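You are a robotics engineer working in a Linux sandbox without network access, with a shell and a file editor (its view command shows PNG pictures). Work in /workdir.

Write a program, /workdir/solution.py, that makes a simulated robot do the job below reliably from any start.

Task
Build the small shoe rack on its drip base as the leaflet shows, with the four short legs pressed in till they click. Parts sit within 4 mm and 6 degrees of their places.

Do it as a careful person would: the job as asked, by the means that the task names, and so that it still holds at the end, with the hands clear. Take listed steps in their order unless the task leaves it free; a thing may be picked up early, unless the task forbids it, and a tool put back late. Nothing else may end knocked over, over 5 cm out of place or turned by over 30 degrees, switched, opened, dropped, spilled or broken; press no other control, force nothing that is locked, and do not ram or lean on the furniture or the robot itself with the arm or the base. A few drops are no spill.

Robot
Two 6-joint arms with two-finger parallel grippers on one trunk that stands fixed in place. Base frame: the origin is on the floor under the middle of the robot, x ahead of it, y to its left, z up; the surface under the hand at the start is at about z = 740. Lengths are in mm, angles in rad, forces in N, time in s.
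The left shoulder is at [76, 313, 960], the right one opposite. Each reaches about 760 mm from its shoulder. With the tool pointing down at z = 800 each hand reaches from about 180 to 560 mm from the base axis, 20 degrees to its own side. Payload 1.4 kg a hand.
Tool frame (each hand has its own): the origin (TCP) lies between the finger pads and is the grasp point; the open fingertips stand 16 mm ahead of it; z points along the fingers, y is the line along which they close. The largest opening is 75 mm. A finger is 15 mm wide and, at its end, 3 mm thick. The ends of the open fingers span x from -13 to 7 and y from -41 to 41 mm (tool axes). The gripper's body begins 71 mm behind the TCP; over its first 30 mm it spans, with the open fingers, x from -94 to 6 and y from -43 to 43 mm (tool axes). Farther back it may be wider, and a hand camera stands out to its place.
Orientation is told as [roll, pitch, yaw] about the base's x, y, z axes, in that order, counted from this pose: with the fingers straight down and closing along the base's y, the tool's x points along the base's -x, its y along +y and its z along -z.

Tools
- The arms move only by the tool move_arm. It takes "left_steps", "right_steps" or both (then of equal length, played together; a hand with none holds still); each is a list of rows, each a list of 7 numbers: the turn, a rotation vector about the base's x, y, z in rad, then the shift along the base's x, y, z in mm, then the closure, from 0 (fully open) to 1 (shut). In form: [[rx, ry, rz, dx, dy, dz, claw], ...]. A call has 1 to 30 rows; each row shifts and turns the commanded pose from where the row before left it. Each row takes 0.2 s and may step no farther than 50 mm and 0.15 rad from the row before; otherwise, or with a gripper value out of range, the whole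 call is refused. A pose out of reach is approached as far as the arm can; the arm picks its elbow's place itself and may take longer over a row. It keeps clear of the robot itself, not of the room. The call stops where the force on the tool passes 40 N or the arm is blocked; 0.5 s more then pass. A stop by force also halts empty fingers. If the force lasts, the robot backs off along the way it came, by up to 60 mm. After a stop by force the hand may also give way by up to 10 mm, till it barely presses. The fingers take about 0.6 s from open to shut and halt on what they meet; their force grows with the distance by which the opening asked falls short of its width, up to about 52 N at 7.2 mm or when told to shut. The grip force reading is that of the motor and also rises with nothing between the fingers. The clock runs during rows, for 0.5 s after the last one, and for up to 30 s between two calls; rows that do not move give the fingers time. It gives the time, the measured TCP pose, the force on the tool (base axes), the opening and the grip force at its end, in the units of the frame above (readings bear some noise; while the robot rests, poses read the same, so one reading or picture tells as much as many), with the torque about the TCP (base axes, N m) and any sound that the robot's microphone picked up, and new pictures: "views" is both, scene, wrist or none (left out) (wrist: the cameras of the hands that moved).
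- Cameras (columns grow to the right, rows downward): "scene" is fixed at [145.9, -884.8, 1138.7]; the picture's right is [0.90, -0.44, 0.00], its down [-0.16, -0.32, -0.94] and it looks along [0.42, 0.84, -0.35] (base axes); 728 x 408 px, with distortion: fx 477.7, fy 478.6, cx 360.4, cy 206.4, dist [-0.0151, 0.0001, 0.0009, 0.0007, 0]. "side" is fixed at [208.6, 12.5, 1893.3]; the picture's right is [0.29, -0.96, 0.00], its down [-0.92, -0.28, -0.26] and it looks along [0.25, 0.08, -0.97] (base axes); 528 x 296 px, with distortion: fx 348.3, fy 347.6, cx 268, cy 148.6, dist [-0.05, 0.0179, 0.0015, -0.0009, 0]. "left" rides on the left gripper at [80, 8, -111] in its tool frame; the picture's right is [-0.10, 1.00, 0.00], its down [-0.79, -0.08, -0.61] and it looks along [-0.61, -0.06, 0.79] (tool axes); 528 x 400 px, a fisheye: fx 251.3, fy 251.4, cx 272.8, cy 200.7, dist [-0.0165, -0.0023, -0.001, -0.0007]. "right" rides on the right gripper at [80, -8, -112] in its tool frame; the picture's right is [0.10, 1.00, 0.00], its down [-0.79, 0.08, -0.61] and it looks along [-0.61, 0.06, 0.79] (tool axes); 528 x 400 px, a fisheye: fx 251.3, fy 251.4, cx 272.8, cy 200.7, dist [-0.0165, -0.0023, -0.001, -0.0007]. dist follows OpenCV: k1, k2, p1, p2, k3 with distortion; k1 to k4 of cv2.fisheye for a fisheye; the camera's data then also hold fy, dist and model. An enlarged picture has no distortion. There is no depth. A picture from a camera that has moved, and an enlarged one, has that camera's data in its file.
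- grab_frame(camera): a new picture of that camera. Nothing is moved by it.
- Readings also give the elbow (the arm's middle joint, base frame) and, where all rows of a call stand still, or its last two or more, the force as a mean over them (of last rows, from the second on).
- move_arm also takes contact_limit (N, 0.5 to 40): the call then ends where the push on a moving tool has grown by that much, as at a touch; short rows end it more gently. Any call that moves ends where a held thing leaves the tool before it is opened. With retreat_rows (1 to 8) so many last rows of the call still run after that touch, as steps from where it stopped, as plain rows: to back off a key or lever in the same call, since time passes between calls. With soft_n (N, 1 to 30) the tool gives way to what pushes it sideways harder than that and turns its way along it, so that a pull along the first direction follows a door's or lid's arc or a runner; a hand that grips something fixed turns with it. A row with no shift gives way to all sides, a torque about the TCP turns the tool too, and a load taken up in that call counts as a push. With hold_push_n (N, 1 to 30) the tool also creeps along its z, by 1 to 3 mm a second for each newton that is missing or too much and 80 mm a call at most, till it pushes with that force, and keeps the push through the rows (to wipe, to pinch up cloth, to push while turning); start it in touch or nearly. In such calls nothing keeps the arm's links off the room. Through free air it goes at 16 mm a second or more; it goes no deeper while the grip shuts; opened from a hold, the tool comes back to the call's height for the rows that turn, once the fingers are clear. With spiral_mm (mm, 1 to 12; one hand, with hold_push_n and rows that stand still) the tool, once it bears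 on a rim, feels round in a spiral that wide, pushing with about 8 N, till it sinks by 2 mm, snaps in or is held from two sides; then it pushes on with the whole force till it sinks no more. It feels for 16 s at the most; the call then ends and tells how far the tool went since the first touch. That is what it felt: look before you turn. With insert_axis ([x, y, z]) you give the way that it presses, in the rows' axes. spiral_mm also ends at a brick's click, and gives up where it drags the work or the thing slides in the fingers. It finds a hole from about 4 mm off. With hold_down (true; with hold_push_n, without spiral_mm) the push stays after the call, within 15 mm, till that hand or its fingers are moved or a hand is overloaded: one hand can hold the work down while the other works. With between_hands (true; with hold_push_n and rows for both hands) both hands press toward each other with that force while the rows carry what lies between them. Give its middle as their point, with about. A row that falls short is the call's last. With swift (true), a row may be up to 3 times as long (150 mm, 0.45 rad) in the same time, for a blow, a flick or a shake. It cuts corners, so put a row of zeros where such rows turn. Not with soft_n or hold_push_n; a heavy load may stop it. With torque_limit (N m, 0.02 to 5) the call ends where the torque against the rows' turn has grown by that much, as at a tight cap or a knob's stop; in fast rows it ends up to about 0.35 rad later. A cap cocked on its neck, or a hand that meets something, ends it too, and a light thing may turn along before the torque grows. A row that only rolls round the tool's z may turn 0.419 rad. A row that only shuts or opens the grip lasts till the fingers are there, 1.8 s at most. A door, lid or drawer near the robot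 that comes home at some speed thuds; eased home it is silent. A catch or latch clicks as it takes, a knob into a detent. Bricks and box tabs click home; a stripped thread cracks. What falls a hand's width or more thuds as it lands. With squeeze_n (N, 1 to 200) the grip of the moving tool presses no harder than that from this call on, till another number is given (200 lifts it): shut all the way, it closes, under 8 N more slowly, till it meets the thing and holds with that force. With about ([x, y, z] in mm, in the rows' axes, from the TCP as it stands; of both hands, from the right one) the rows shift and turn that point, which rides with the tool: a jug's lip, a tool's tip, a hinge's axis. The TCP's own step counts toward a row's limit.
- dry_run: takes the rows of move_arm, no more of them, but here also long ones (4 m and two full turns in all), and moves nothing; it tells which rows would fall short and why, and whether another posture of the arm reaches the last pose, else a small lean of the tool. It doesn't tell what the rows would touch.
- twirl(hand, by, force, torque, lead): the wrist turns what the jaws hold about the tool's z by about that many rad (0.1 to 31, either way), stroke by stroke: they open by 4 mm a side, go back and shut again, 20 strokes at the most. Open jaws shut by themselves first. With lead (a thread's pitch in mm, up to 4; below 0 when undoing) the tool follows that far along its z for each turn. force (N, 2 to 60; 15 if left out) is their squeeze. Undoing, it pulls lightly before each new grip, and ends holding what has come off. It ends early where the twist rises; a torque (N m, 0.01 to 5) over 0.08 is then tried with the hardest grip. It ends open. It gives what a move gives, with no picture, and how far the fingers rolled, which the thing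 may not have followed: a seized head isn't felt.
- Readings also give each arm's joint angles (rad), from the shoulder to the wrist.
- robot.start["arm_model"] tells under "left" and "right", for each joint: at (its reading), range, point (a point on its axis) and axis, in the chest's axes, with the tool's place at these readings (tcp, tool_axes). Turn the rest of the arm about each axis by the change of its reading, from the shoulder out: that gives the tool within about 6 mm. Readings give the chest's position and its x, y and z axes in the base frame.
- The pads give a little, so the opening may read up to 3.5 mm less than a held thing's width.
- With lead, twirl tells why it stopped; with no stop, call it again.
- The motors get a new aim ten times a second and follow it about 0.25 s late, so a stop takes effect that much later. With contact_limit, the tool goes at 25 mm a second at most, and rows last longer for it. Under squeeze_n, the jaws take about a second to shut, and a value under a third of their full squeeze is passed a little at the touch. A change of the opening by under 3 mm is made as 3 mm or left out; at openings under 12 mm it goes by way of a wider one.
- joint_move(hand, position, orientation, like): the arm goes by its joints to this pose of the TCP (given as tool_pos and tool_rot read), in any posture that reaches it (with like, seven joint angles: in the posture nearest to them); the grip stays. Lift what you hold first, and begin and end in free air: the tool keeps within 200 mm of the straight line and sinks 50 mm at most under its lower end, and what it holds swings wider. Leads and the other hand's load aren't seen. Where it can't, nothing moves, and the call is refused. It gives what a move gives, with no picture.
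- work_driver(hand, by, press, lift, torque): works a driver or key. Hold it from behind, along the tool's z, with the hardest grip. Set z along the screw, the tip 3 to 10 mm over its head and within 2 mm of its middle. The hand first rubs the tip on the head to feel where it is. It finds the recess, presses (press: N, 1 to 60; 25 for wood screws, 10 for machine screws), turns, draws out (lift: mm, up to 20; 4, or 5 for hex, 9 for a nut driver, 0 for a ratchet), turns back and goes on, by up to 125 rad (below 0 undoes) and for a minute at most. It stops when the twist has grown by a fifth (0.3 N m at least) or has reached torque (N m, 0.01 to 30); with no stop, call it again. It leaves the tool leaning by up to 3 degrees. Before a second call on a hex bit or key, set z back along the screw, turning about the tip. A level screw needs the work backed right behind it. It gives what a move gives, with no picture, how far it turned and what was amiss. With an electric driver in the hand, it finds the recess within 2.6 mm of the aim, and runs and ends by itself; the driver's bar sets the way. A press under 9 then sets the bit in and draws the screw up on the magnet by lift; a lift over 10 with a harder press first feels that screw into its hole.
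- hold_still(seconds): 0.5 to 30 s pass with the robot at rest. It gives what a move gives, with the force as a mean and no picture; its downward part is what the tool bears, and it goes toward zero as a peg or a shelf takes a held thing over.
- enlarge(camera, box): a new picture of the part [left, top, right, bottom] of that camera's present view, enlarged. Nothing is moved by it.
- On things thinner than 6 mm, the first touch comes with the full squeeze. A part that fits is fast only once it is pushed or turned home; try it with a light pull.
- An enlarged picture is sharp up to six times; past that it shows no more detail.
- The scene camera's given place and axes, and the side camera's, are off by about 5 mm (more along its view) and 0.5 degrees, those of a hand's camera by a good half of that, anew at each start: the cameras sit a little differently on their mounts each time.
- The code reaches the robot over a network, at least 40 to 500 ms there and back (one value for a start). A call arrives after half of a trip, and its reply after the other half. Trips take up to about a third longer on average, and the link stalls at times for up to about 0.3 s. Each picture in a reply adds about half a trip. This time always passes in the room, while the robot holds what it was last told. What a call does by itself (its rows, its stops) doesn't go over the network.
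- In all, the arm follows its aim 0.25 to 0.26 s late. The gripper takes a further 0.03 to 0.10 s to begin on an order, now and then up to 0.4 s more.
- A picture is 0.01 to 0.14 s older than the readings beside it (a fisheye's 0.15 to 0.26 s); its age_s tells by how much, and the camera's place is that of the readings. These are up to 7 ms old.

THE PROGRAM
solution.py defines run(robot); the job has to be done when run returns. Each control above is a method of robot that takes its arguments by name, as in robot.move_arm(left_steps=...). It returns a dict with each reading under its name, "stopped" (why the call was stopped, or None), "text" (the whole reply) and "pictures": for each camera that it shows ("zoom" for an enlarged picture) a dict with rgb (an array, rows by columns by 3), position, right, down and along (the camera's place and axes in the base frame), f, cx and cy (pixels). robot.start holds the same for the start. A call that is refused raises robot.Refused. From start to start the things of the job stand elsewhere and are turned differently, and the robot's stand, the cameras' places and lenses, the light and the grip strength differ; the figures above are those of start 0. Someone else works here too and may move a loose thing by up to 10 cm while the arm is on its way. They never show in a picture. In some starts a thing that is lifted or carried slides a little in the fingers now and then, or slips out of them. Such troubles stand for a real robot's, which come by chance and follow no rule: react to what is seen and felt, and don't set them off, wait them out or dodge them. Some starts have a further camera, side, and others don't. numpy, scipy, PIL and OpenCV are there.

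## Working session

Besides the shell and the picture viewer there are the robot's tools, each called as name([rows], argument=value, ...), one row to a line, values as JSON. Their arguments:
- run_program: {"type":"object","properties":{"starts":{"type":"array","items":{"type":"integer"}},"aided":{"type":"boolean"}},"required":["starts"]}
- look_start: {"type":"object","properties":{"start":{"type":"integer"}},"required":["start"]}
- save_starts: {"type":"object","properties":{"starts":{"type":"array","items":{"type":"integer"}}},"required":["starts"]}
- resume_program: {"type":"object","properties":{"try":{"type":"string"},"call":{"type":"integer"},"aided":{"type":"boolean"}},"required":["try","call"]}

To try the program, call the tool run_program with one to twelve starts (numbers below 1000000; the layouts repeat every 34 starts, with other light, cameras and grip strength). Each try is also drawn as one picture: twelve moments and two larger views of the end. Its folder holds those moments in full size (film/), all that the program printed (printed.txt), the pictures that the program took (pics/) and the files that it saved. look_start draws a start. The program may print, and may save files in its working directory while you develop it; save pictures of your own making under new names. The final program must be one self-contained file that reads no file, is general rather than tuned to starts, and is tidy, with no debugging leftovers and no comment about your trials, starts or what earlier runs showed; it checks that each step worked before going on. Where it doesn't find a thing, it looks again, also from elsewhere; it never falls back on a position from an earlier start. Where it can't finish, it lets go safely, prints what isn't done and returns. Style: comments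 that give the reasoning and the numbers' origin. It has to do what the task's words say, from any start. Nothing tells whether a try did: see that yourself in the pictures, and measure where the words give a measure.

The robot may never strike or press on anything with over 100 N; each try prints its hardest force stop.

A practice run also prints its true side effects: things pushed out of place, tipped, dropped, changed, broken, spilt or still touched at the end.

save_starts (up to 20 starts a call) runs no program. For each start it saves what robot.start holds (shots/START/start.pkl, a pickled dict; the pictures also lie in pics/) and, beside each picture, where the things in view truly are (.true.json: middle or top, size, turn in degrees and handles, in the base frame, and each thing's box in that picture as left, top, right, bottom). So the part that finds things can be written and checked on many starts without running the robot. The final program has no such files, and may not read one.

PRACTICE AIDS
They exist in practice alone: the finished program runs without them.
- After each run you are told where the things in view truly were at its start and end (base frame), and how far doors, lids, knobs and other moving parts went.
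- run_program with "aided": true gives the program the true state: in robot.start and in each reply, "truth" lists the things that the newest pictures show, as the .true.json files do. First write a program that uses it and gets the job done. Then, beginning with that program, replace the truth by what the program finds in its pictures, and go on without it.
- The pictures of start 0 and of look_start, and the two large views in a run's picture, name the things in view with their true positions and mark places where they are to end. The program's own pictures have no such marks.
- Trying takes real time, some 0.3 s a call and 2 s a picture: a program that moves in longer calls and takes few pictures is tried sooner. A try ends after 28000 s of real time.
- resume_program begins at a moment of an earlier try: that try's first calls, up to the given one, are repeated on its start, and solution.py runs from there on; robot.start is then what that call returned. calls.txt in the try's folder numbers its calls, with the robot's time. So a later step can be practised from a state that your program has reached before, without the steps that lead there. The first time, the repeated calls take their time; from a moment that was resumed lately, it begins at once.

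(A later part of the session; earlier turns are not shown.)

```bash
cd /workdir && head -c 29000 src/g_job.py
```

```text
# ------------------------------------------------------------------------------------------------
# The job.
# ------------------------------------------------------------------------------------------------
BASE_SEAT, BAR_DEPTH = 8.0, 20.0
RISE = {"leg": LEG - BAR_DEPTH, "post": POST - BAR_DEPTH, "bar": POCKET_FLOOR}  # to the seat of the next part
HANDOVER, DETOUR = 3.0, 15.0  # costs, beside those of postures and gaps: of a handover, and of a further change of grip
IN_PADS = spread(2, 0.3, 2, 0.4, 2, 0.4), spread(5, 0.3, 5, 0.4, 2, 0.4)  # a held part can shift and turn only along the pads
NUDGED = spread(2, 2, 0, 0, 0, 1)         # a thing on the table that is about to be picked from
DEPTH = {"leg": BOSS_TOP - BASE_SEAT, "post": BAR_DEPTH, "handle": BAR_DEPTH, "bar": BAR_DEPTH, "rod": 12.0}
TIPS = {"leg": [[0, 0, 0]], "post": [[0, 0, 0]], "rod": [[0, -SOCKET_X, 0], [0, SOCKET_X, 0]],
        "bar": [[0, -SOCKET_Y, 0], [0, SOCKET_Y, 0]], "handle": [[0, -SOCKET_Y, 0], [0, SOCKET_Y, 0]]}
PLAY = {"leg": spread(0.2, 0.2, 0.5, 0.7, 0.7, 0), "post": spread(0.6, 0.6, 0.5, 1.5, 1.5, 0),
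        "bar": spread(1.5, 1.5, 0.7, 0.7, 1.5, 0.7), "rod": spread(1, 2, 0.7, 0.3, 0, 0.3),
        "handle": spread(1.5, 1.5, 0.7, 0.7, 2, 0.7)}
# A rod has only 2 mm of play at each end. So it comes down with one end low and 5 mm short of its wall,
# slides up to that wall, and only then is its other end lowered.
SLANT = pose(rot_x(-3 * DEG))
WAY_IN = {kind: [shift(0, 0, depth + 8), shift(0, 0, depth - 9)] for kind, depth in DEPTH.items()}
WAY_IN["rod"] = [shift(0, -5, 28) @ SLANT, shift(0, -5, 12) @ SLANT, shift(0, 2.5, 12) @ SLANT, shift(0, 2, 4)]


class Slot:
    """A place in the rack. It follows the parts that carry it, as they were last seen."""

    def __init__(self, kind, base, x, y, under=()):
        self.kind, self.base, self.x, self.y, self.under, self.part = kind, base, x, y, under, None
        self.z = under[0].z + RISE[under[0].kind] + ROD_R * (kind == "rod") if under else TABLE + BASE_SEAT

    @property
    def carriers(self):
        return [slot.part for slot in self.under]

    def pose(self):
        base, under = self.base.pose, [slot.part.pose if slot.part else slot.pose() for slot in self.under]
        if self.kind == "leg":
            return base @ shift(self.x, self.y, BASE_SEAT)
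        if self.kind in ("post", "handle"):
            y = self.y * np.sign(under[0][:3, 1] @ base[:3, 1])
            return pose(rot_z(yaw_of(under[0])), [*apply(under[0], [0, y, RISE["bar"]])[:2], self.z])
        if self.kind == "bar":  # its pockets face the middle
            ends = np.array([apply(T, [0, 0, RISE[self.under[0].kind] + BAR_DEPTH]) for T in under])
            along = -np.sign(self.x) * base[:3, 1]
        else:
            ends = np.array([apply(T, [0, self.y * np.sign(T[:3, 1] @ base[:3, 1]), POCKET_FLOOR + ROD_R]) for T in under])
            along = base[:3, 0]
        along = (ends[1] - ends[0]) * np.sign((ends[1] - ends[0]) @ along)
        return pose(rot_z(np.arctan2(-along[0], along[1])), [*ends.mean(0)[:2], self.z])


def rack_slots(base):
    """All places, as the leaflet's steps 2 to 8."""
    ends, sides = (-SOCKET_X, SOCKET_X), (-SOCKET_Y, SOCKET_Y)
    pegs = [Slot("leg", base, x, y) for x in ends for y in sides]
    steps = [pegs]
    for tier in range(2):
        bars = [Slot("bar", base, x, 0, [peg for peg in pegs if peg.x == x]) for x in ends]
        rods = [Slot("rod", base, 0, y, bars) for y in (-POCKET_PITCH, 0, POCKET_PITCH)]
        pegs = [Slot("post", base, bar.x, y, [bar]) for bar in bars for y in sides]
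        steps += [bars, rods, [Slot("handle", base, bar.x, 0, [bar]) for bar in bars] if tier else pegs]
    return steps


class Job(Table):
    def __init__(self, robot):
        super().__init__(robot)
        self.steps = []                            # the slots
        self.tried, self.past = [], [np.zeros(3)]  # the picks and the lookouts that were tried for the present one

    def stand_off(self, arm, T):
        """The nearest pose above or behind T that is well clear of all things, with a free line to T.
        The less the arm is known there, the more room it keeps."""
        other, results = self.other(arm), []
        room = min(10 + 2.5 * norm(arm.calibration.doubt(arm.calibration.joints(T))[:3]), FAR)
        for direction in (EZ, -T[:3, 2], unit(EZ - T[:3, 2]), unit(-T[:3, 2] * [1, 1, 0] + 0.2 * EZ)):
            line = np.array([shift(*(d * direction)) @ T for d in range(0, 121, 8)])
            q = arm.calibration.joints(line)
            gaps = clearance(arm.balls(q, loaded=False), self.obstacles(), other.balls(other.q[None])[0])
            cost = posture_cost(q)
            for k in range(3, len(line)):
                results.append((cost[k] - min(gaps[1:k].min(), 6) - min(gaps[k], room) / 2 + 0.1 * k, len(results), line[k]))
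        return min(results)[2]

    # -- picking ---------------------------------------------------------------------------------
    def close_on(self, arm, part, twin, grip):
        """Brings the hand to the pose part.pose @ twin @ grip, and shuts it."""
        kind, other, root = part.kind, self.other(arm), part.chain()[-1]

        def goal():
            return part.pose @ twin @ grip

        def gate():
            return goal() @ shift(0, 0, -45) if other.held is part else self.stand_off(arm, goal())

        self.go(arm, gate(), opening=WIDTH[kind] + 2 * MARGIN)
        for _ in range(3):  # a look that corrects much has started far off, and is checked by another
            before = inv(arm.pose) @ goal()
            if other.held is part:
                shares = self.look([arm], [other.hand])
            else:
                root.sigma = np.maximum(root.sigma, NUDGED * (root is not self.base))
                shares = self.look([arm], list(dict.fromkeys([root, part])), lambda: [part.corners()] * (kind == "bar"))
            if shares.get(part, 0) < GONE - 0.05:
                raise Missing(part)
            change, T = norm((inv(arm.pose) @ goal() - before)[:3, 3]), gate()
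            arm.line(T, step=6)
            arm.settle(T, within=1.5, tries=2)
            if change < 7:
                break
        arm.enter(goal())
        arm.settle(goal(), within=1.2, tries=2)
        if kind != "base" and part.shape.distance(grip[None, :3, 3])[0] > 5:  # the fingertips go down to the table
            arm.line(goal() @ shift(0, 0, 6), step=2, learn=0)
        arm.set_opening(0)
        if abs(arm.width - WIDTH[kind] + 1.5) > 3.5:
            arm.set_opening(WIDTH[kind] + 2 * MARGIN)
            raise Trouble(f"the fingers missed the {kind}")

    def grasp(self, arm, part, twin, grip):
        self.close_on(arm, part, twin, grip)
        slip = untwist(inv(arm.pose) @ part.pose @ twin @ grip) * [1, 0, 1, 0, 1, 0]
        arm.grip.put(arm.hand, twist(slip), IN_PADS[part.kind == "rod"])
        part.put(arm.grip, inv(grip), np.zeros(6))
        arm.held, self.other(arm).held = part, None

    def let_go(self, arm, parent, place, sigma):
        """Opens the fingers on a part that is supported at `place`, and takes the hand away."""
        part = arm.held
        arm.relax()
        arm.held = None
        part.put(parent, place if parent is None else inv(parent.pose) @ place, sigma)
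        self.withdraw(arm, part)

    def withdraw(self, arm, part):
        arm.set_opening(WIDTH[part.kind] + 2 * MARGIN)
        arm.line(self.stand_off(arm, arm.pose), step=6)

    def pick(self, arm, part, k):
        """Lifts a part by its grip number k, unless the hand has it already."""
        if arm.held is not part:
            grip = GRIPS[part.kind][0][k]
            twin = inv(part.pose) @ reach_table(arm, part.kind, part.pose, grip[None], self.obstacles())[1][0]
            self.tried.append((arm, part, grip))
            self.park(self.other(arm))
            self.grasp(arm, part, twin, grip)
            arm.line(raised(arm.pose, LIFT[part.kind]), step=5)
            self.tried.pop()

    def hand_over(self, giver, meeting, twin, grip):
        part, taker = giver.held, self.other(giver)
        self.go(giver, meeting)
        self.grasp(taker, part, twin, grip)
        giver.set_opening(WIDTH[part.kind] + 2 * MARGIN)
        giver.line(giver.pose @ shift(0, 0, -45))
        self.park(giver)

    # -- placing ---------------------------------------------------------------------------------
    def watch(self, arm, points, past):
        """A camera can't tell distance well, so the other arm comes to look at the points from across
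        this one's line of sight. Returns the arms that look."""
        watcher, eye = self.other(arm), arm.eye.pose
        blind, urgent = unit((points - eye[:3, 3]) * [1, 1, 0]), 1.5 - 0.5 * in_sight(apply(inv(eye), points), 0.9)

        def worth(eyes):
            rays = points - eyes[:, None]
            across, steep = abs(np.cross(unit(rays * [1, 1, 0]), blind)[..., 2]), -unit(rays)[..., 2]
            return (urgent * (0.2 + across) * np.clip(steep / 0.35, 0, 1) * np.clip((0.95 - steep) / 0.25, 0.3, 1)
                    / np.maximum(norm(rays), 200) * np.clip(cdist(eyes, past).min(1, keepdims=True) / 80, 0.1, 1))

        for _ in range(3):
            total, T = self.lookout(watcher, points, worth, 0.7)
            past.append((T @ watcher.eye.rel)[:3, 3])
            if total > 0 and self.route(watcher, T, 0) is not None:
                self.go(watcher, T, opening=0)
                return [arm, watcher]
        return [arm]

    def insert(self, arm, slot, twin):
        """Brings the held part into its slot, such that it has the pose slot.pose() @ twin there."""
        part, kind, past = arm.held, slot.kind, [np.zeros(3)]
        tips, way_in = np.array(TIPS[kind], float), WAY_IN[kind]

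        def tool(place):
            return slot.pose() @ place @ twin @ inv(arm.grip.rel @ part.rel)

        def offsets():
            return apply(inv(slot.pose()) @ part.pose @ inv(twin), tips) - tips

        def ends():
            return [apply(slot.pose(), tip + [[0, 0, DEPTH[kind] - 12], [0, 0, DEPTH[kind] + 22]]) for tip in tips]

        self.go(arm, tool(raised(way_in[0], 6)))
        for _ in range(4):
            arm.shake(tool(raised(way_in[0], 6)))
            lookers = self.watch(arm, apply(slot.pose(), tips + [0, 0, DEPTH[kind] + 5]), past)
            for _ in range(3):  # a look that corrects much has started far off, and is checked by another
                before = offsets()
                self.check_hold(arm, self.look(lookers, slot.carriers, ends), slot)
                change = norm((offsets() - before)[:, :2]).max()
                self.note_look(kind, before, offsets())
                arm.line(tool(way_in[0]), step=4)
                arm.settle(tool(way_in[0]), apply(arm.grip.rel @ part.rel @ inv(twin), tips))
                if change < 3:
                    break
            arm.clicked = False
            for place in way_in[1:]:
                arm.line(tool(place), step=2, learn=0)
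            if offsets()[:, 2].max() < DEPTH[kind] - 4:
                arm.line(tool(shift(0, 0, -2)), step=3, learn=0)
            for push in (3,) if kind == "rod" else (3, 5, 7):  # wriggling lets the chamfers lead the hand
                height = offsets()[:, 2].mean()
                arm.shake(tool(shift(0, 0, max(height - 3, 0))), (0, 0, -push), learn=0, size=0.7 if kind == "rod" else 1)
                if offsets()[:, 2].mean() < 1 and height < 3.5:
                    break
            if kind == "leg" and offsets()[0, 2] < 10:
                self.press(arm)
            elif offsets()[:, 2].mean() > 2:
                self.look(lookers, slot.carriers, ends)
            self.note_look('in', offsets(), offsets())
            if arm.clicked if kind == "leg" else offsets()[:, 2].max() < 7:
                break
            arm.relax()
            arm.line(raised(arm.pose, way_in[0][2, 3] + 6 - offsets()[:, 2].mean()), step=4)
        else:
            raise Trouble(f"the {kind} doesn't go in")
        slot.part = part
        self.let_go(arm, self.base, slot.pose(), PLAY[kind])
        if kind != "leg":
            self.verify([slot], lookers, ends)

    def press(self, arm):
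        """Pushes a leg home. It clicks at 7 to 15 N; from about 25 N on the arm counts as blocked."""
        for push in (10, 14, 18, 21, 24):
            if not arm.clicked:
                try:
                    arm.line(arm.pose, force=(0, 0, -push), learn=0, rest=3)
                except Trouble:
                    return

    def check_hold(self, arm, shares, slot):
        if shares.get(arm.held, 1) < GONE - 0.1:
            raise Trouble(f"the {slot.kind} doesn't show in the fingers")
        for body in slot.carriers or [self.base]:
            if shares.get(body, 1) < GONE - 0.1:
                raise Missing(body)

    def verify(self, slots, arms, close=None):
        """Looks whether the parts sit in these slots. One that doesn't is taken as loose again."""
        for slot in slots:
            slot.part.sigma = PLAY[slot.kind] + spread(0, 0, 2, 0.7 * (len(TIPS[slot.kind]) > 1), 0, 0)
        shares = self.look(arms, list(dict.fromkeys(b for slot in slots for b in slot.carriers + [slot.part])), close)
        for slot in slots:
            part, tips = slot.part, np.array(TIPS[slot.kind], float)
            off = apply(inv(slot.pose()) @ part.pose, tips) - tips
            part.sigma = PLAY[slot.kind]
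            self.note_look('PLACED ' + slot.kind + f' {shares.get(part, -1):.2f}', off, off)
            if shares.get(part, 1) < GONE - 0.05 or off[:, 2].max() > 3.5:
                slot.part, part.home = None, part.rel
                raise Trouble(f"the {slot.kind} doesn't sit in its place")

    def note_look(self, *a):
        pass

    # -- choosing --------------------------------------------------------------------------------
    def pick_costs(self, parts):
        """For each arm and part, what each grip costs. A part in a hand is the only choice, as it is held.
        A pick that went wrong makes that part dearer, and more so the like grips of the same hand."""
        costs = {}
        for arm in self.arms:
            if arm.held:
                same = abs(GRIPS[arm.held.kind][0] - inv(arm.held.rel)).max((1, 2)) < 1e-3
                return {(arm, arm.held): np.where(same, 0, np.inf)}
        for arm, part in itertools.product(self.arms, parts):
            grips = GRIPS[part.kind][0]
            costs[arm, part] = reach_table(arm, part.kind, part.pose, grips, self.obstacles())[0] + sum(
                1.5 + 3 * (a is arm) * (grips[:, :3, 2] @ grip[:3, 2] > 0.96) for a, p, grip in self.tried if p is part)
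        return costs

    def handovers(self, here, there):
        """Plans in which one hand picks a part and the other takes it over."""
        firsts, plans = {}, []
        picks = [(c + more, arm, k, part) for (arm, part), cost in here.items()
                 for k, (c, more) in enumerate(zip(cost, GRIPS[part.kind][1] + crowding(part.kind))) if c < np.inf]
        for _, arm, k, part in sorted(picks, key=lambda pick: pick[0]):
            firsts.setdefault((arm, k), part)
        for (arm, k), part in list(firsts.items())[:8]:
            (grips, liking), taker = GRIPS[part.kind], self.other(arm)
            cost, *handover = plan_handover(arm, taker, part.kind, grips[k], np.minimum(there[taker], 2 * liking + DETOUR),
                                            self.obstacles())
            plans.append((here[arm, part][k] + liking[k] + HANDOVER + cost, arm, part, k, handover))
        return plans

    def astray(self):
        """Parts that have fallen or sit badly. They are in the way of any other, and are taken first."""
        used = [slot.part for step in self.steps for slot in step]
        return [b for b in self.things if b.parent is self.base and b not in used]

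    def fill(self, slot):
        """Brings a part into the slot in the easiest way, or else takes one step toward that."""
        kind, (grips, liking) = slot.kind, GRIPS[slot.kind]
        astray = [b for b in self.astray() if b.kind == kind]
        here = self.pick_costs(astray or [b for b in self.things if b.kind == kind and b.parent is not self.base])
        there = {arm: reach_table(arm, kind, slot.pose(), grips, self.obstacles(*astray))[0] + liking for arm in self.arms}
        plans = [(cost[k] + there[arm][k], arm, part, k, None) for (arm, part), cost in here.items()
                 for k in [np.argmin(cost + there[arm])]]
        direct = min(plan[0] for plan in plans)
        if kind == "bar" and direct > 9 and self.restage(here, there, direct - 2):
            return
        if direct > (9 if kind == "bar" else 6):
            plans += self.handovers(here, there)
        cost, arm, part, k, handover = min(plans, key=lambda plan: plan[0])
        self.note(kind, cost, arm.side, grips[k], tuple(handover) if handover else None)
        if cost == np.inf:
            if kind == "bar" or not self.restage(here, there):
                raise Trouble(f"no hand can bring a {kind} to its place")
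            return
        self.pick(arm, part, k)
        if handover:
            self.hand_over(arm, *handover)
        else:
            place = reach_table(arm, kind, slot.pose(), grips[k, None], self.obstacles())[1][0]
            self.insert(arm, slot, inv(slot.pose()) @ place)

    def note(self, *a):
        pass

    # -- making room -----------------------------------------------------------------------------
    def free_spots(self, part, bodies):
        """Places on the table, well clear of the bodies, where a part may be stood."""
        front = front_of(self.obstacles()) + 8
        spots = np.array([raised(on_table(x, y, yaw * DEG), -part.shape.low[2]) for x in np.arange(front, 620, 25)
                          for y in range(-425, 426, 25) for yaw in range(0, 360, 15)])
        spots = spots[placed(spots, part.shape.balls)[:, :, 0].min(1) >= front]
        return spots[side_gap(spots, part.shape.balls[::2], [b for b in bodies if b.parent is None]) > 18]

    def restage(self, here, there=None, limit=np.inf, keep_clear=()):
        """Stands one of the parts in `here` somewhere else on the table, such that taking it from there to a
        place whose grips cost `there` costs less than the limit. Tells whether that could be done."""
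        results = []
        for part in {part for _, part in here}:
            kind, (grips, liking) = part.kind, GRIPS[part.kind]
            bodies = self.obstacles(part) + list(keep_clear)
            spots = self.free_spots(part, bodies)
            before = {arm: cost + liking for (arm, p), cost in here.items() if p is part}
            after = there or {arm: liking for arm in self.arms}

            def rough(costs):
                return np.min([(posture_cost(inverse(spots[:, None] @ grips[best], arm.side)) + cost[best]).min(1)
                               for arm, cost in costs.items() for best in [np.argsort(cost)[:24:2]]], 0)

            total = rough(before) + rough(after)
            for spot in spots[[k for k in np.argsort(total)[:240:12] if total[k] < np.inf]]:
                at = {arm: reach_table(arm, kind, spot, grips, bodies) for arm in self.arms}
                onward = min((at[arm][0] + after[arm]).min() for arm in self.arms)
                results += [(cost[k] + at[arm][0][k] + onward, arm, part, k, spot, at[arm][1][k]) for arm, cost in before.items()
                            for k in [np.argmin(cost + at[arm][0])] if onward < limit]
        cost, arm, part, k, spot, place = min(results, key=lambda r: r[0], default=(np.inf,) * 6)
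        if cost < np.inf:
            self.note("restage " + part.kind, cost, arm.side, GRIPS[part.kind][0][k], spot)
            self.pick(arm, part, k)
            self.stand(arm, spot, inv(spot) @ place)
        return cost < np.inf

    def stand(self, arm, spot, twin):
        part = arm.held

        def tool(height):
            return raised(spot, height) @ twin @ inv(arm.grip.rel @ part.rel)

        self.go(arm, tool(36))
        self.look([arm])
        arm.line(tool(8), step=5)
        arm.settle(tool(8), within=2)
        arm.line(tool(-3), step=2.5, learn=0)
        now = part.pose @ inv(twin)
        self.let_go(arm, None, pose(rot_z(yaw_of(now)), [*now[:2, 3], spot[2, 3]]), NUDGED)
        self.look([arm], [part])

    def within_reach(self, T, limit):
        """Whether each slot could be reached at a cost under the limit, were the base at T."""
        base = Body("base", SHAPES["base"], rel=T)
        slots = sorted(sum(rack_slots(base), []), key=lambda s: (s.kind != "bar", -s.pose()[0, 3]))
        return all(any((reach_table(arm, s.kind, s.pose(), GRIPS[s.kind][0], bodies)[0] + GRIPS[s.kind][1]).min() < limit
                       for arm in self.arms) for bodies in (None, [base]) for s in slots)

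    def plan_drag(self, path, bodies):
        """The cost, arm and grip for sliding the base through these poses."""
        (grips, liking), plans = GRIPS["base"], [(np.inf, None, None)]
        for arm in self.arms:
            q = np.array([arm.calibration.joints(T @ grips, 2) for T in path])
            cost = posture_cost(q).mean(0) + liking
            for k in np.argsort(cost)[:20]:
                balls = arm.balls(q[:, k], WIDTH["base"] + 2 * MARGIN)
                gap = min(clearance(balls, bodies).min() - 4, clearance(balls[:1], [self.base])[0])
                plans.append((cost[k] + gap_cost(gap), arm, grips[k]))
        return min(plans, key=lambda p: p[0])

    def drag(self, arm, grip, path):
        """Slides the base along the path by a boss. The round boss turns a little between the pads, so the
        hand looks after each stretch, and goes on only while it has room for the rest."""
        base = self.base
        self.park(self.other(arm))
        self.close_on(arm, base, np.eye(4), grip)
        try:
            for T in path[1:]:
                grip = inv(base.pose) @ arm.pose
                q = arm.calibration.joints(T[None] @ grip)
                if posture_cost(q)[0] > 10 or clearance(arm.balls(q), self.obstacles(base))[0] < 3:
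                    break
                arm.line(T @ grip, step=4)
                now = arm.pose @ inv(grip)
                base.put(None, on_table(*now[:2, 3], yaw_of(now)), NEW)
                arm.view = self.picture(arm)
                locate([arm.view], [base], [base])
                if self.fit([arm], [arm], [arm.view], []).get(base, 0) < GONE:
                    raise Missing(base)
                self.note_look('drag', way(T, base.pose)[None] * [1, 1, 1, 57, 57, 57], 0 * T[:1, :1])
        finally:
            arm.relax()
            self.withdraw(arm, base)

    def bring_near(self):
        """Slides the empty base, as little as will do, to where all its slots are within easy reach.
        A bar that is in the way is stood aside instead; the next call then goes on."""
        base, shares = self.base, np.linspace(0, 1, 9)
        moves = np.array([[x, y, 0, 0, 0, yaw * DEG] for x in range(-200, 1, 20) for y in range(-100, 101, 25)
                          for yaw in range(-90, 91, 10)])
        paths = moved(np.tile(base.pose, (len(moves) * 9, 1, 1)), (moves[:, None] * shares[:, None]).reshape(-1, 6))
        rim, blocked = base.shape.edges[::7, :4] * [1, 1, 1, 0], {}
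        for body in self.obstacles(base):
            if body.parent is None:  # the fingers need 18 mm between the base and a bar
                gaps = side_gap(paths, rim, [body]).reshape(-1, 9)
                blocked[body] = (gaps < np.minimum(gaps[:, :1] - 2 + 20 * shares, 18)).any(1)
        effort = norm(moves[:, :2]) + 180 * abs(moves[:, 5]) + sum(
            np.where(rows, 150 if body.kind == "bar" else np.inf, 0) for body, rows in blocked.items())
        for k in np.argsort(effort)[:np.isfinite(effort).sum()]:
            path, bars = paths[9 * k:9 * k + 9], [body for body, rows in blocked.items() if rows[k]]
            if not self.within_reach(path[-1], 0.7):
                continue
            cost, arm, grip = self.plan_drag(path, self.obstacles(base, *bars))
            if cost < 5 and not bars:
                self.note("drag", cost, arm.side, grip, path[-1])
                self.drag(arm, grip, path)
                return True
            room = [Body("", base.shape, rel=T) for T in path] + [Body("", SHAPES["rack"], rel=path[-1])]
            if cost < 5 and self.restage(self.pick_costs(bars), keep_clear=room):
                return True
        return False

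    # -- the whole -------------------------------------------------------------------------------
    def back_off(self):
        """Takes away any push, and brings both hands into free air."""
        for arm in self.arms:
            arm.relax()
            if clearance(arm.balls(arm.q[None]), self.obstacles())[0] < 6:
                arm.line(raised(arm.pose, 30) if arm.held else self.stand_off(arm, arm.pose), step=5)

    def recover(self, trouble):
        """A thing that didn't show is looked at from elsewhere, and is sought if it doesn't show from there."""
        if isinstance(trouble, Dropped):
            self.forget(trouble.body)
        self.back_off()
        if isinstance(trouble, Missing) and trouble.body in self.obstacles():
            body = trouble.body
            views = self.overview(body.corners(), np.ones(8), self.past)
            for thing in [body.chain()[-1]] + [body] * (body.parent is not self.base or body in self.astray()):
                hit, total = tally(views, outlined(self.family(thing)))
                if hit < (GONE + 0.05) * total or (thing is body and total < 6 and len(self.past) > 2):
                    self.forget(thing)
                    break
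        self.find_lost()

    def empty_slots(self):
        """In the leaflet's order; within a step, the far ones first, so that none is reached for over another."""
        return [slot for step in self.steps for slot in sorted(step, key=lambda s: -s.pose()[0, 3]) if slot.part is None]

    def next_step(self):
        slot, loose = self.empty_slots()[0], [arm.held for arm in self.arms if arm.held] or self.astray()
        if loose and loose[0].kind != slot.kind:  # it was only being moved out of the way
            if not self.restage(self.pick_costs(loose[:1])):
                self.change_grip(loose[0])
        elif loose or any(s.part for s in self.steps[0]) or self.within_reach(self.base.pose, 1.1) or not self.bring_near():
            self.fill(slot)

    def change_grip(self, part):
        """Passes a part from hand to hand, so that it is held as it can be stood on the table."""
        plans = self.handovers(self.pick_costs([part]), {arm: GRIPS[part.kind][1] for arm in self.arms})
        cost, arm, part, k, handover = min(plans, key=lambda plan: plan[0], default=(np.inf,) * 5)
        if cost == np.inf:
            raise Trouble("a part lies where no hand can take it")
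        self.pick(arm, part, k)
        self.hand_over(arm, *handover)

    def build(self):
        """Goes on till all slots are filled. After a step that went wrong it recovers and tries anew."""
        self.steps, trouble = self.steps or rack_slots(self.base), None
        while self.empty_slots():
            left, self.tried, self.past = len(self.empty_slots()), [], [np.zeros(3)]
            for _ in range(20):
                try:
                    if trouble:
                        self.recover(trouble)
                    trouble = None
                    self.next_step()
                except DeadEnd:
                    raise
                except Trouble as new:
                    print(f"Trying anew: {new}.")
                    trouble = new
                if len(self.empty_slots()) < left:
                    break
            else:
                raise DeadEnd(str(trouble or "the next part can't be brought to its place"))

    def inspect(self):
        """Looks over the whole rack from three sides. Returns the slots whose parts don't show in their places."""
        slots, past = sum(self.steps, []), [np.zeros(3)]
        points = np.concatenate([slot.part.corners() for slot in slots])
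        views = [view for _ in range(3) for view in self.overview(points, np.ones(len(points)), past)]
        found = agreement(samples(views, [slot.part for slot in slots]))
        self.note_inspect(found)
        return [slot for slot in slots for hit, total in [found[slot.part]] if total > 12 and hit < (GONE - 0.1) * total]

    def note_inspect(self, *a):
        pass

    def finish(self):
        """Sets down what the hands still hold, and takes them out of the way."""
        for arm in self.arms:
            for _ in range(3):
                try:
                    self.back_off()
                    if arm.held and not self.restage(self.pick_costs([])):
                        self.stand(arm, raised(
```

```bash
cd /workdir && tail -c +29001 src/g_job.py; echo ------; cat solution.py; echo -----; cat dev/paper.py
```

```text
arm.held.pose, TABLE - arm.held.corners()[:, 2].min()), np.eye(4))
                    self.park(arm)
                    break
                except Trouble as trouble:
                    print(f"While leaving: {trouble}.")

    def work(self):
        self.build()
        wrong = self.inspect()
        if wrong and all(slot in self.steps[-1] + self.steps[-2] for slot in wrong):  # nothing rests on these
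            for slot in wrong:
                self.forget(slot.part)
                slot.part = None
            self.find_lost()
            self.build()
            wrong = self.inspect()
        if wrong:
            print(f"These parts don't seem to sit right: {', '.join(slot.kind for slot in wrong)}.")


def run(robot):
    job = Job(robot)
    try:
        job.survey()
        job.work()
    except Trouble as trouble:
        left = [slot.kind for slot in job.empty_slots()] if job.steps else ["all parts"]
        print(f"The work has stopped: {trouble}. Still to be placed: {', '.join(left) or 'nothing'}.")
    job.finish()
------
import sys;sys.path.insert(0,'/workdir/dev')
from hooks import *
def run(robot):
    try:
        job=restore(robot)
        if job is None:
            job=Job(Spy(robot));job.survey();compare(job)
        job.build();job.finish();msg='DONE'
    except Exception as e: traceback.print_exc(file=sys.stdout);msg=repr(e)
    print(' '*2600+msg)
-----
from wrap import *
class Fake:
    Refused=KeyError
    def __init__(s,start):
        s.start=pickle.load(open(f'/workdir/shots/{start}/start.pkl','rb'));s.r={k:v for k,v in s.start.items() if k!='pictures'};s.T={h:read_pose(s.r,h) for h in SIDE};s.t=0;s.n=0
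    def move_arm(s,**kw):
        for h in SIDE:
            for row in kw.get(h+'_steps',[]):
                s.T[h]=moved(s.T[h],np.r_[row[3:6],row[:3]]);s.t+=.2;w=75.5*(1-row[6])
                s.r[h+'_grip_width']=w if w>1 else max(getattr(s,'last',{}).get(h,0)-2*MARGIN-1,0)
                if w>1: s.last={**getattr(s,'last',{}),h:w}
            s.r[h+'_tool_pos']=s.T[h][:3,3].copy();s.r[h+'_tool_rot']=Rotation.from_matrix(s.T[h][:3,:3]@DOWN).as_euler('xyz')
        s.t+=.7;s.n+=1
        return dict(s.r)
Arm.SLACK=np.zeros(6);Arm.FRICTION=np.zeros(6);Arm.STIFFNESS=np.full(6,1e12)
Job.look=lambda self,arm,focus=(),close=():{b:1 for b in self.things}
W=[]
def insert(self,arm,slot,twin):
    part=arm.held;tool=lambda P:slot.pose()@P@twin@inv(arm.grip.rel@part.rel);kind=slot.kind
    self.go(arm,tool(raised(WAY_IN[kind][0],6)));pts=apply(slot.pose(),np.array(TIPS[kind])+[0,0,DEPTH[kind]+5])
    L=self.watch(arm,pts,[np.zeros(3)]);w=L[-1];r=pts-w.eye.pose[:3,3]
    seen=~hidden(w.eye.pose[:3,3],pts,self.screens(w,w.hand)())&(np.array([off_axis(w,p[None]) for p in pts])<.8)
    W.append(f"{kind[0]}:"+('-' if len(L)<2 else '/'.join(f"{n:.0f}@{np.arcsin(a)/DEG:.0f}" if v else 'x' for v,n,a in zip(seen,norm(r)/10,abs(np.cross(unit(r*[1,1,0]),unit((pts-arm.eye.pose[:3,3])*[1,1,0]))[:,2])))))
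    arm.line(tool(np.eye(4)));slot.part=part;self.let_go(arm,slot.base,slot.pose(),PLAY[slot.kind])
Job.insert=insert
def rec(self,t): raise RuntimeError(str(t))
Job.recover=rec
def drag(self,arm,grip,path):
    self.park(self.other(arm));self.close_on(arm,self.base,np.eye(4),grip)
    for T in path[1:]: arm.line(T@grip);self.base.rel=T
    self.withdraw(arm,self.base)
Job.drag=drag
if __name__=='__main__':
    starts=[int(a) for a in sys.argv[1:]] or range(34)
    for s in starts:
        costs=[]
        if len(starts)>2: Job.note=lambda self,k,c,side,g,h:costs.append(f"{k[0]}{side[0].upper()}{'*' if h is not None else ''}{c:.0f}")
        R=Fake(s);job=Job(R);init_truth(job,s);t0=time.time()
        try: job.build();res='ok'
        except (Trouble,RuntimeError) as e: res=str(e)
        print(s,' '.join(costs),res,f'{time.time()-t0:.0f}s sim {R.t:.0f} calls {R.n}',flush=True);print('      ',*W) if os.environ.get('W') else 0;W.clear()
```

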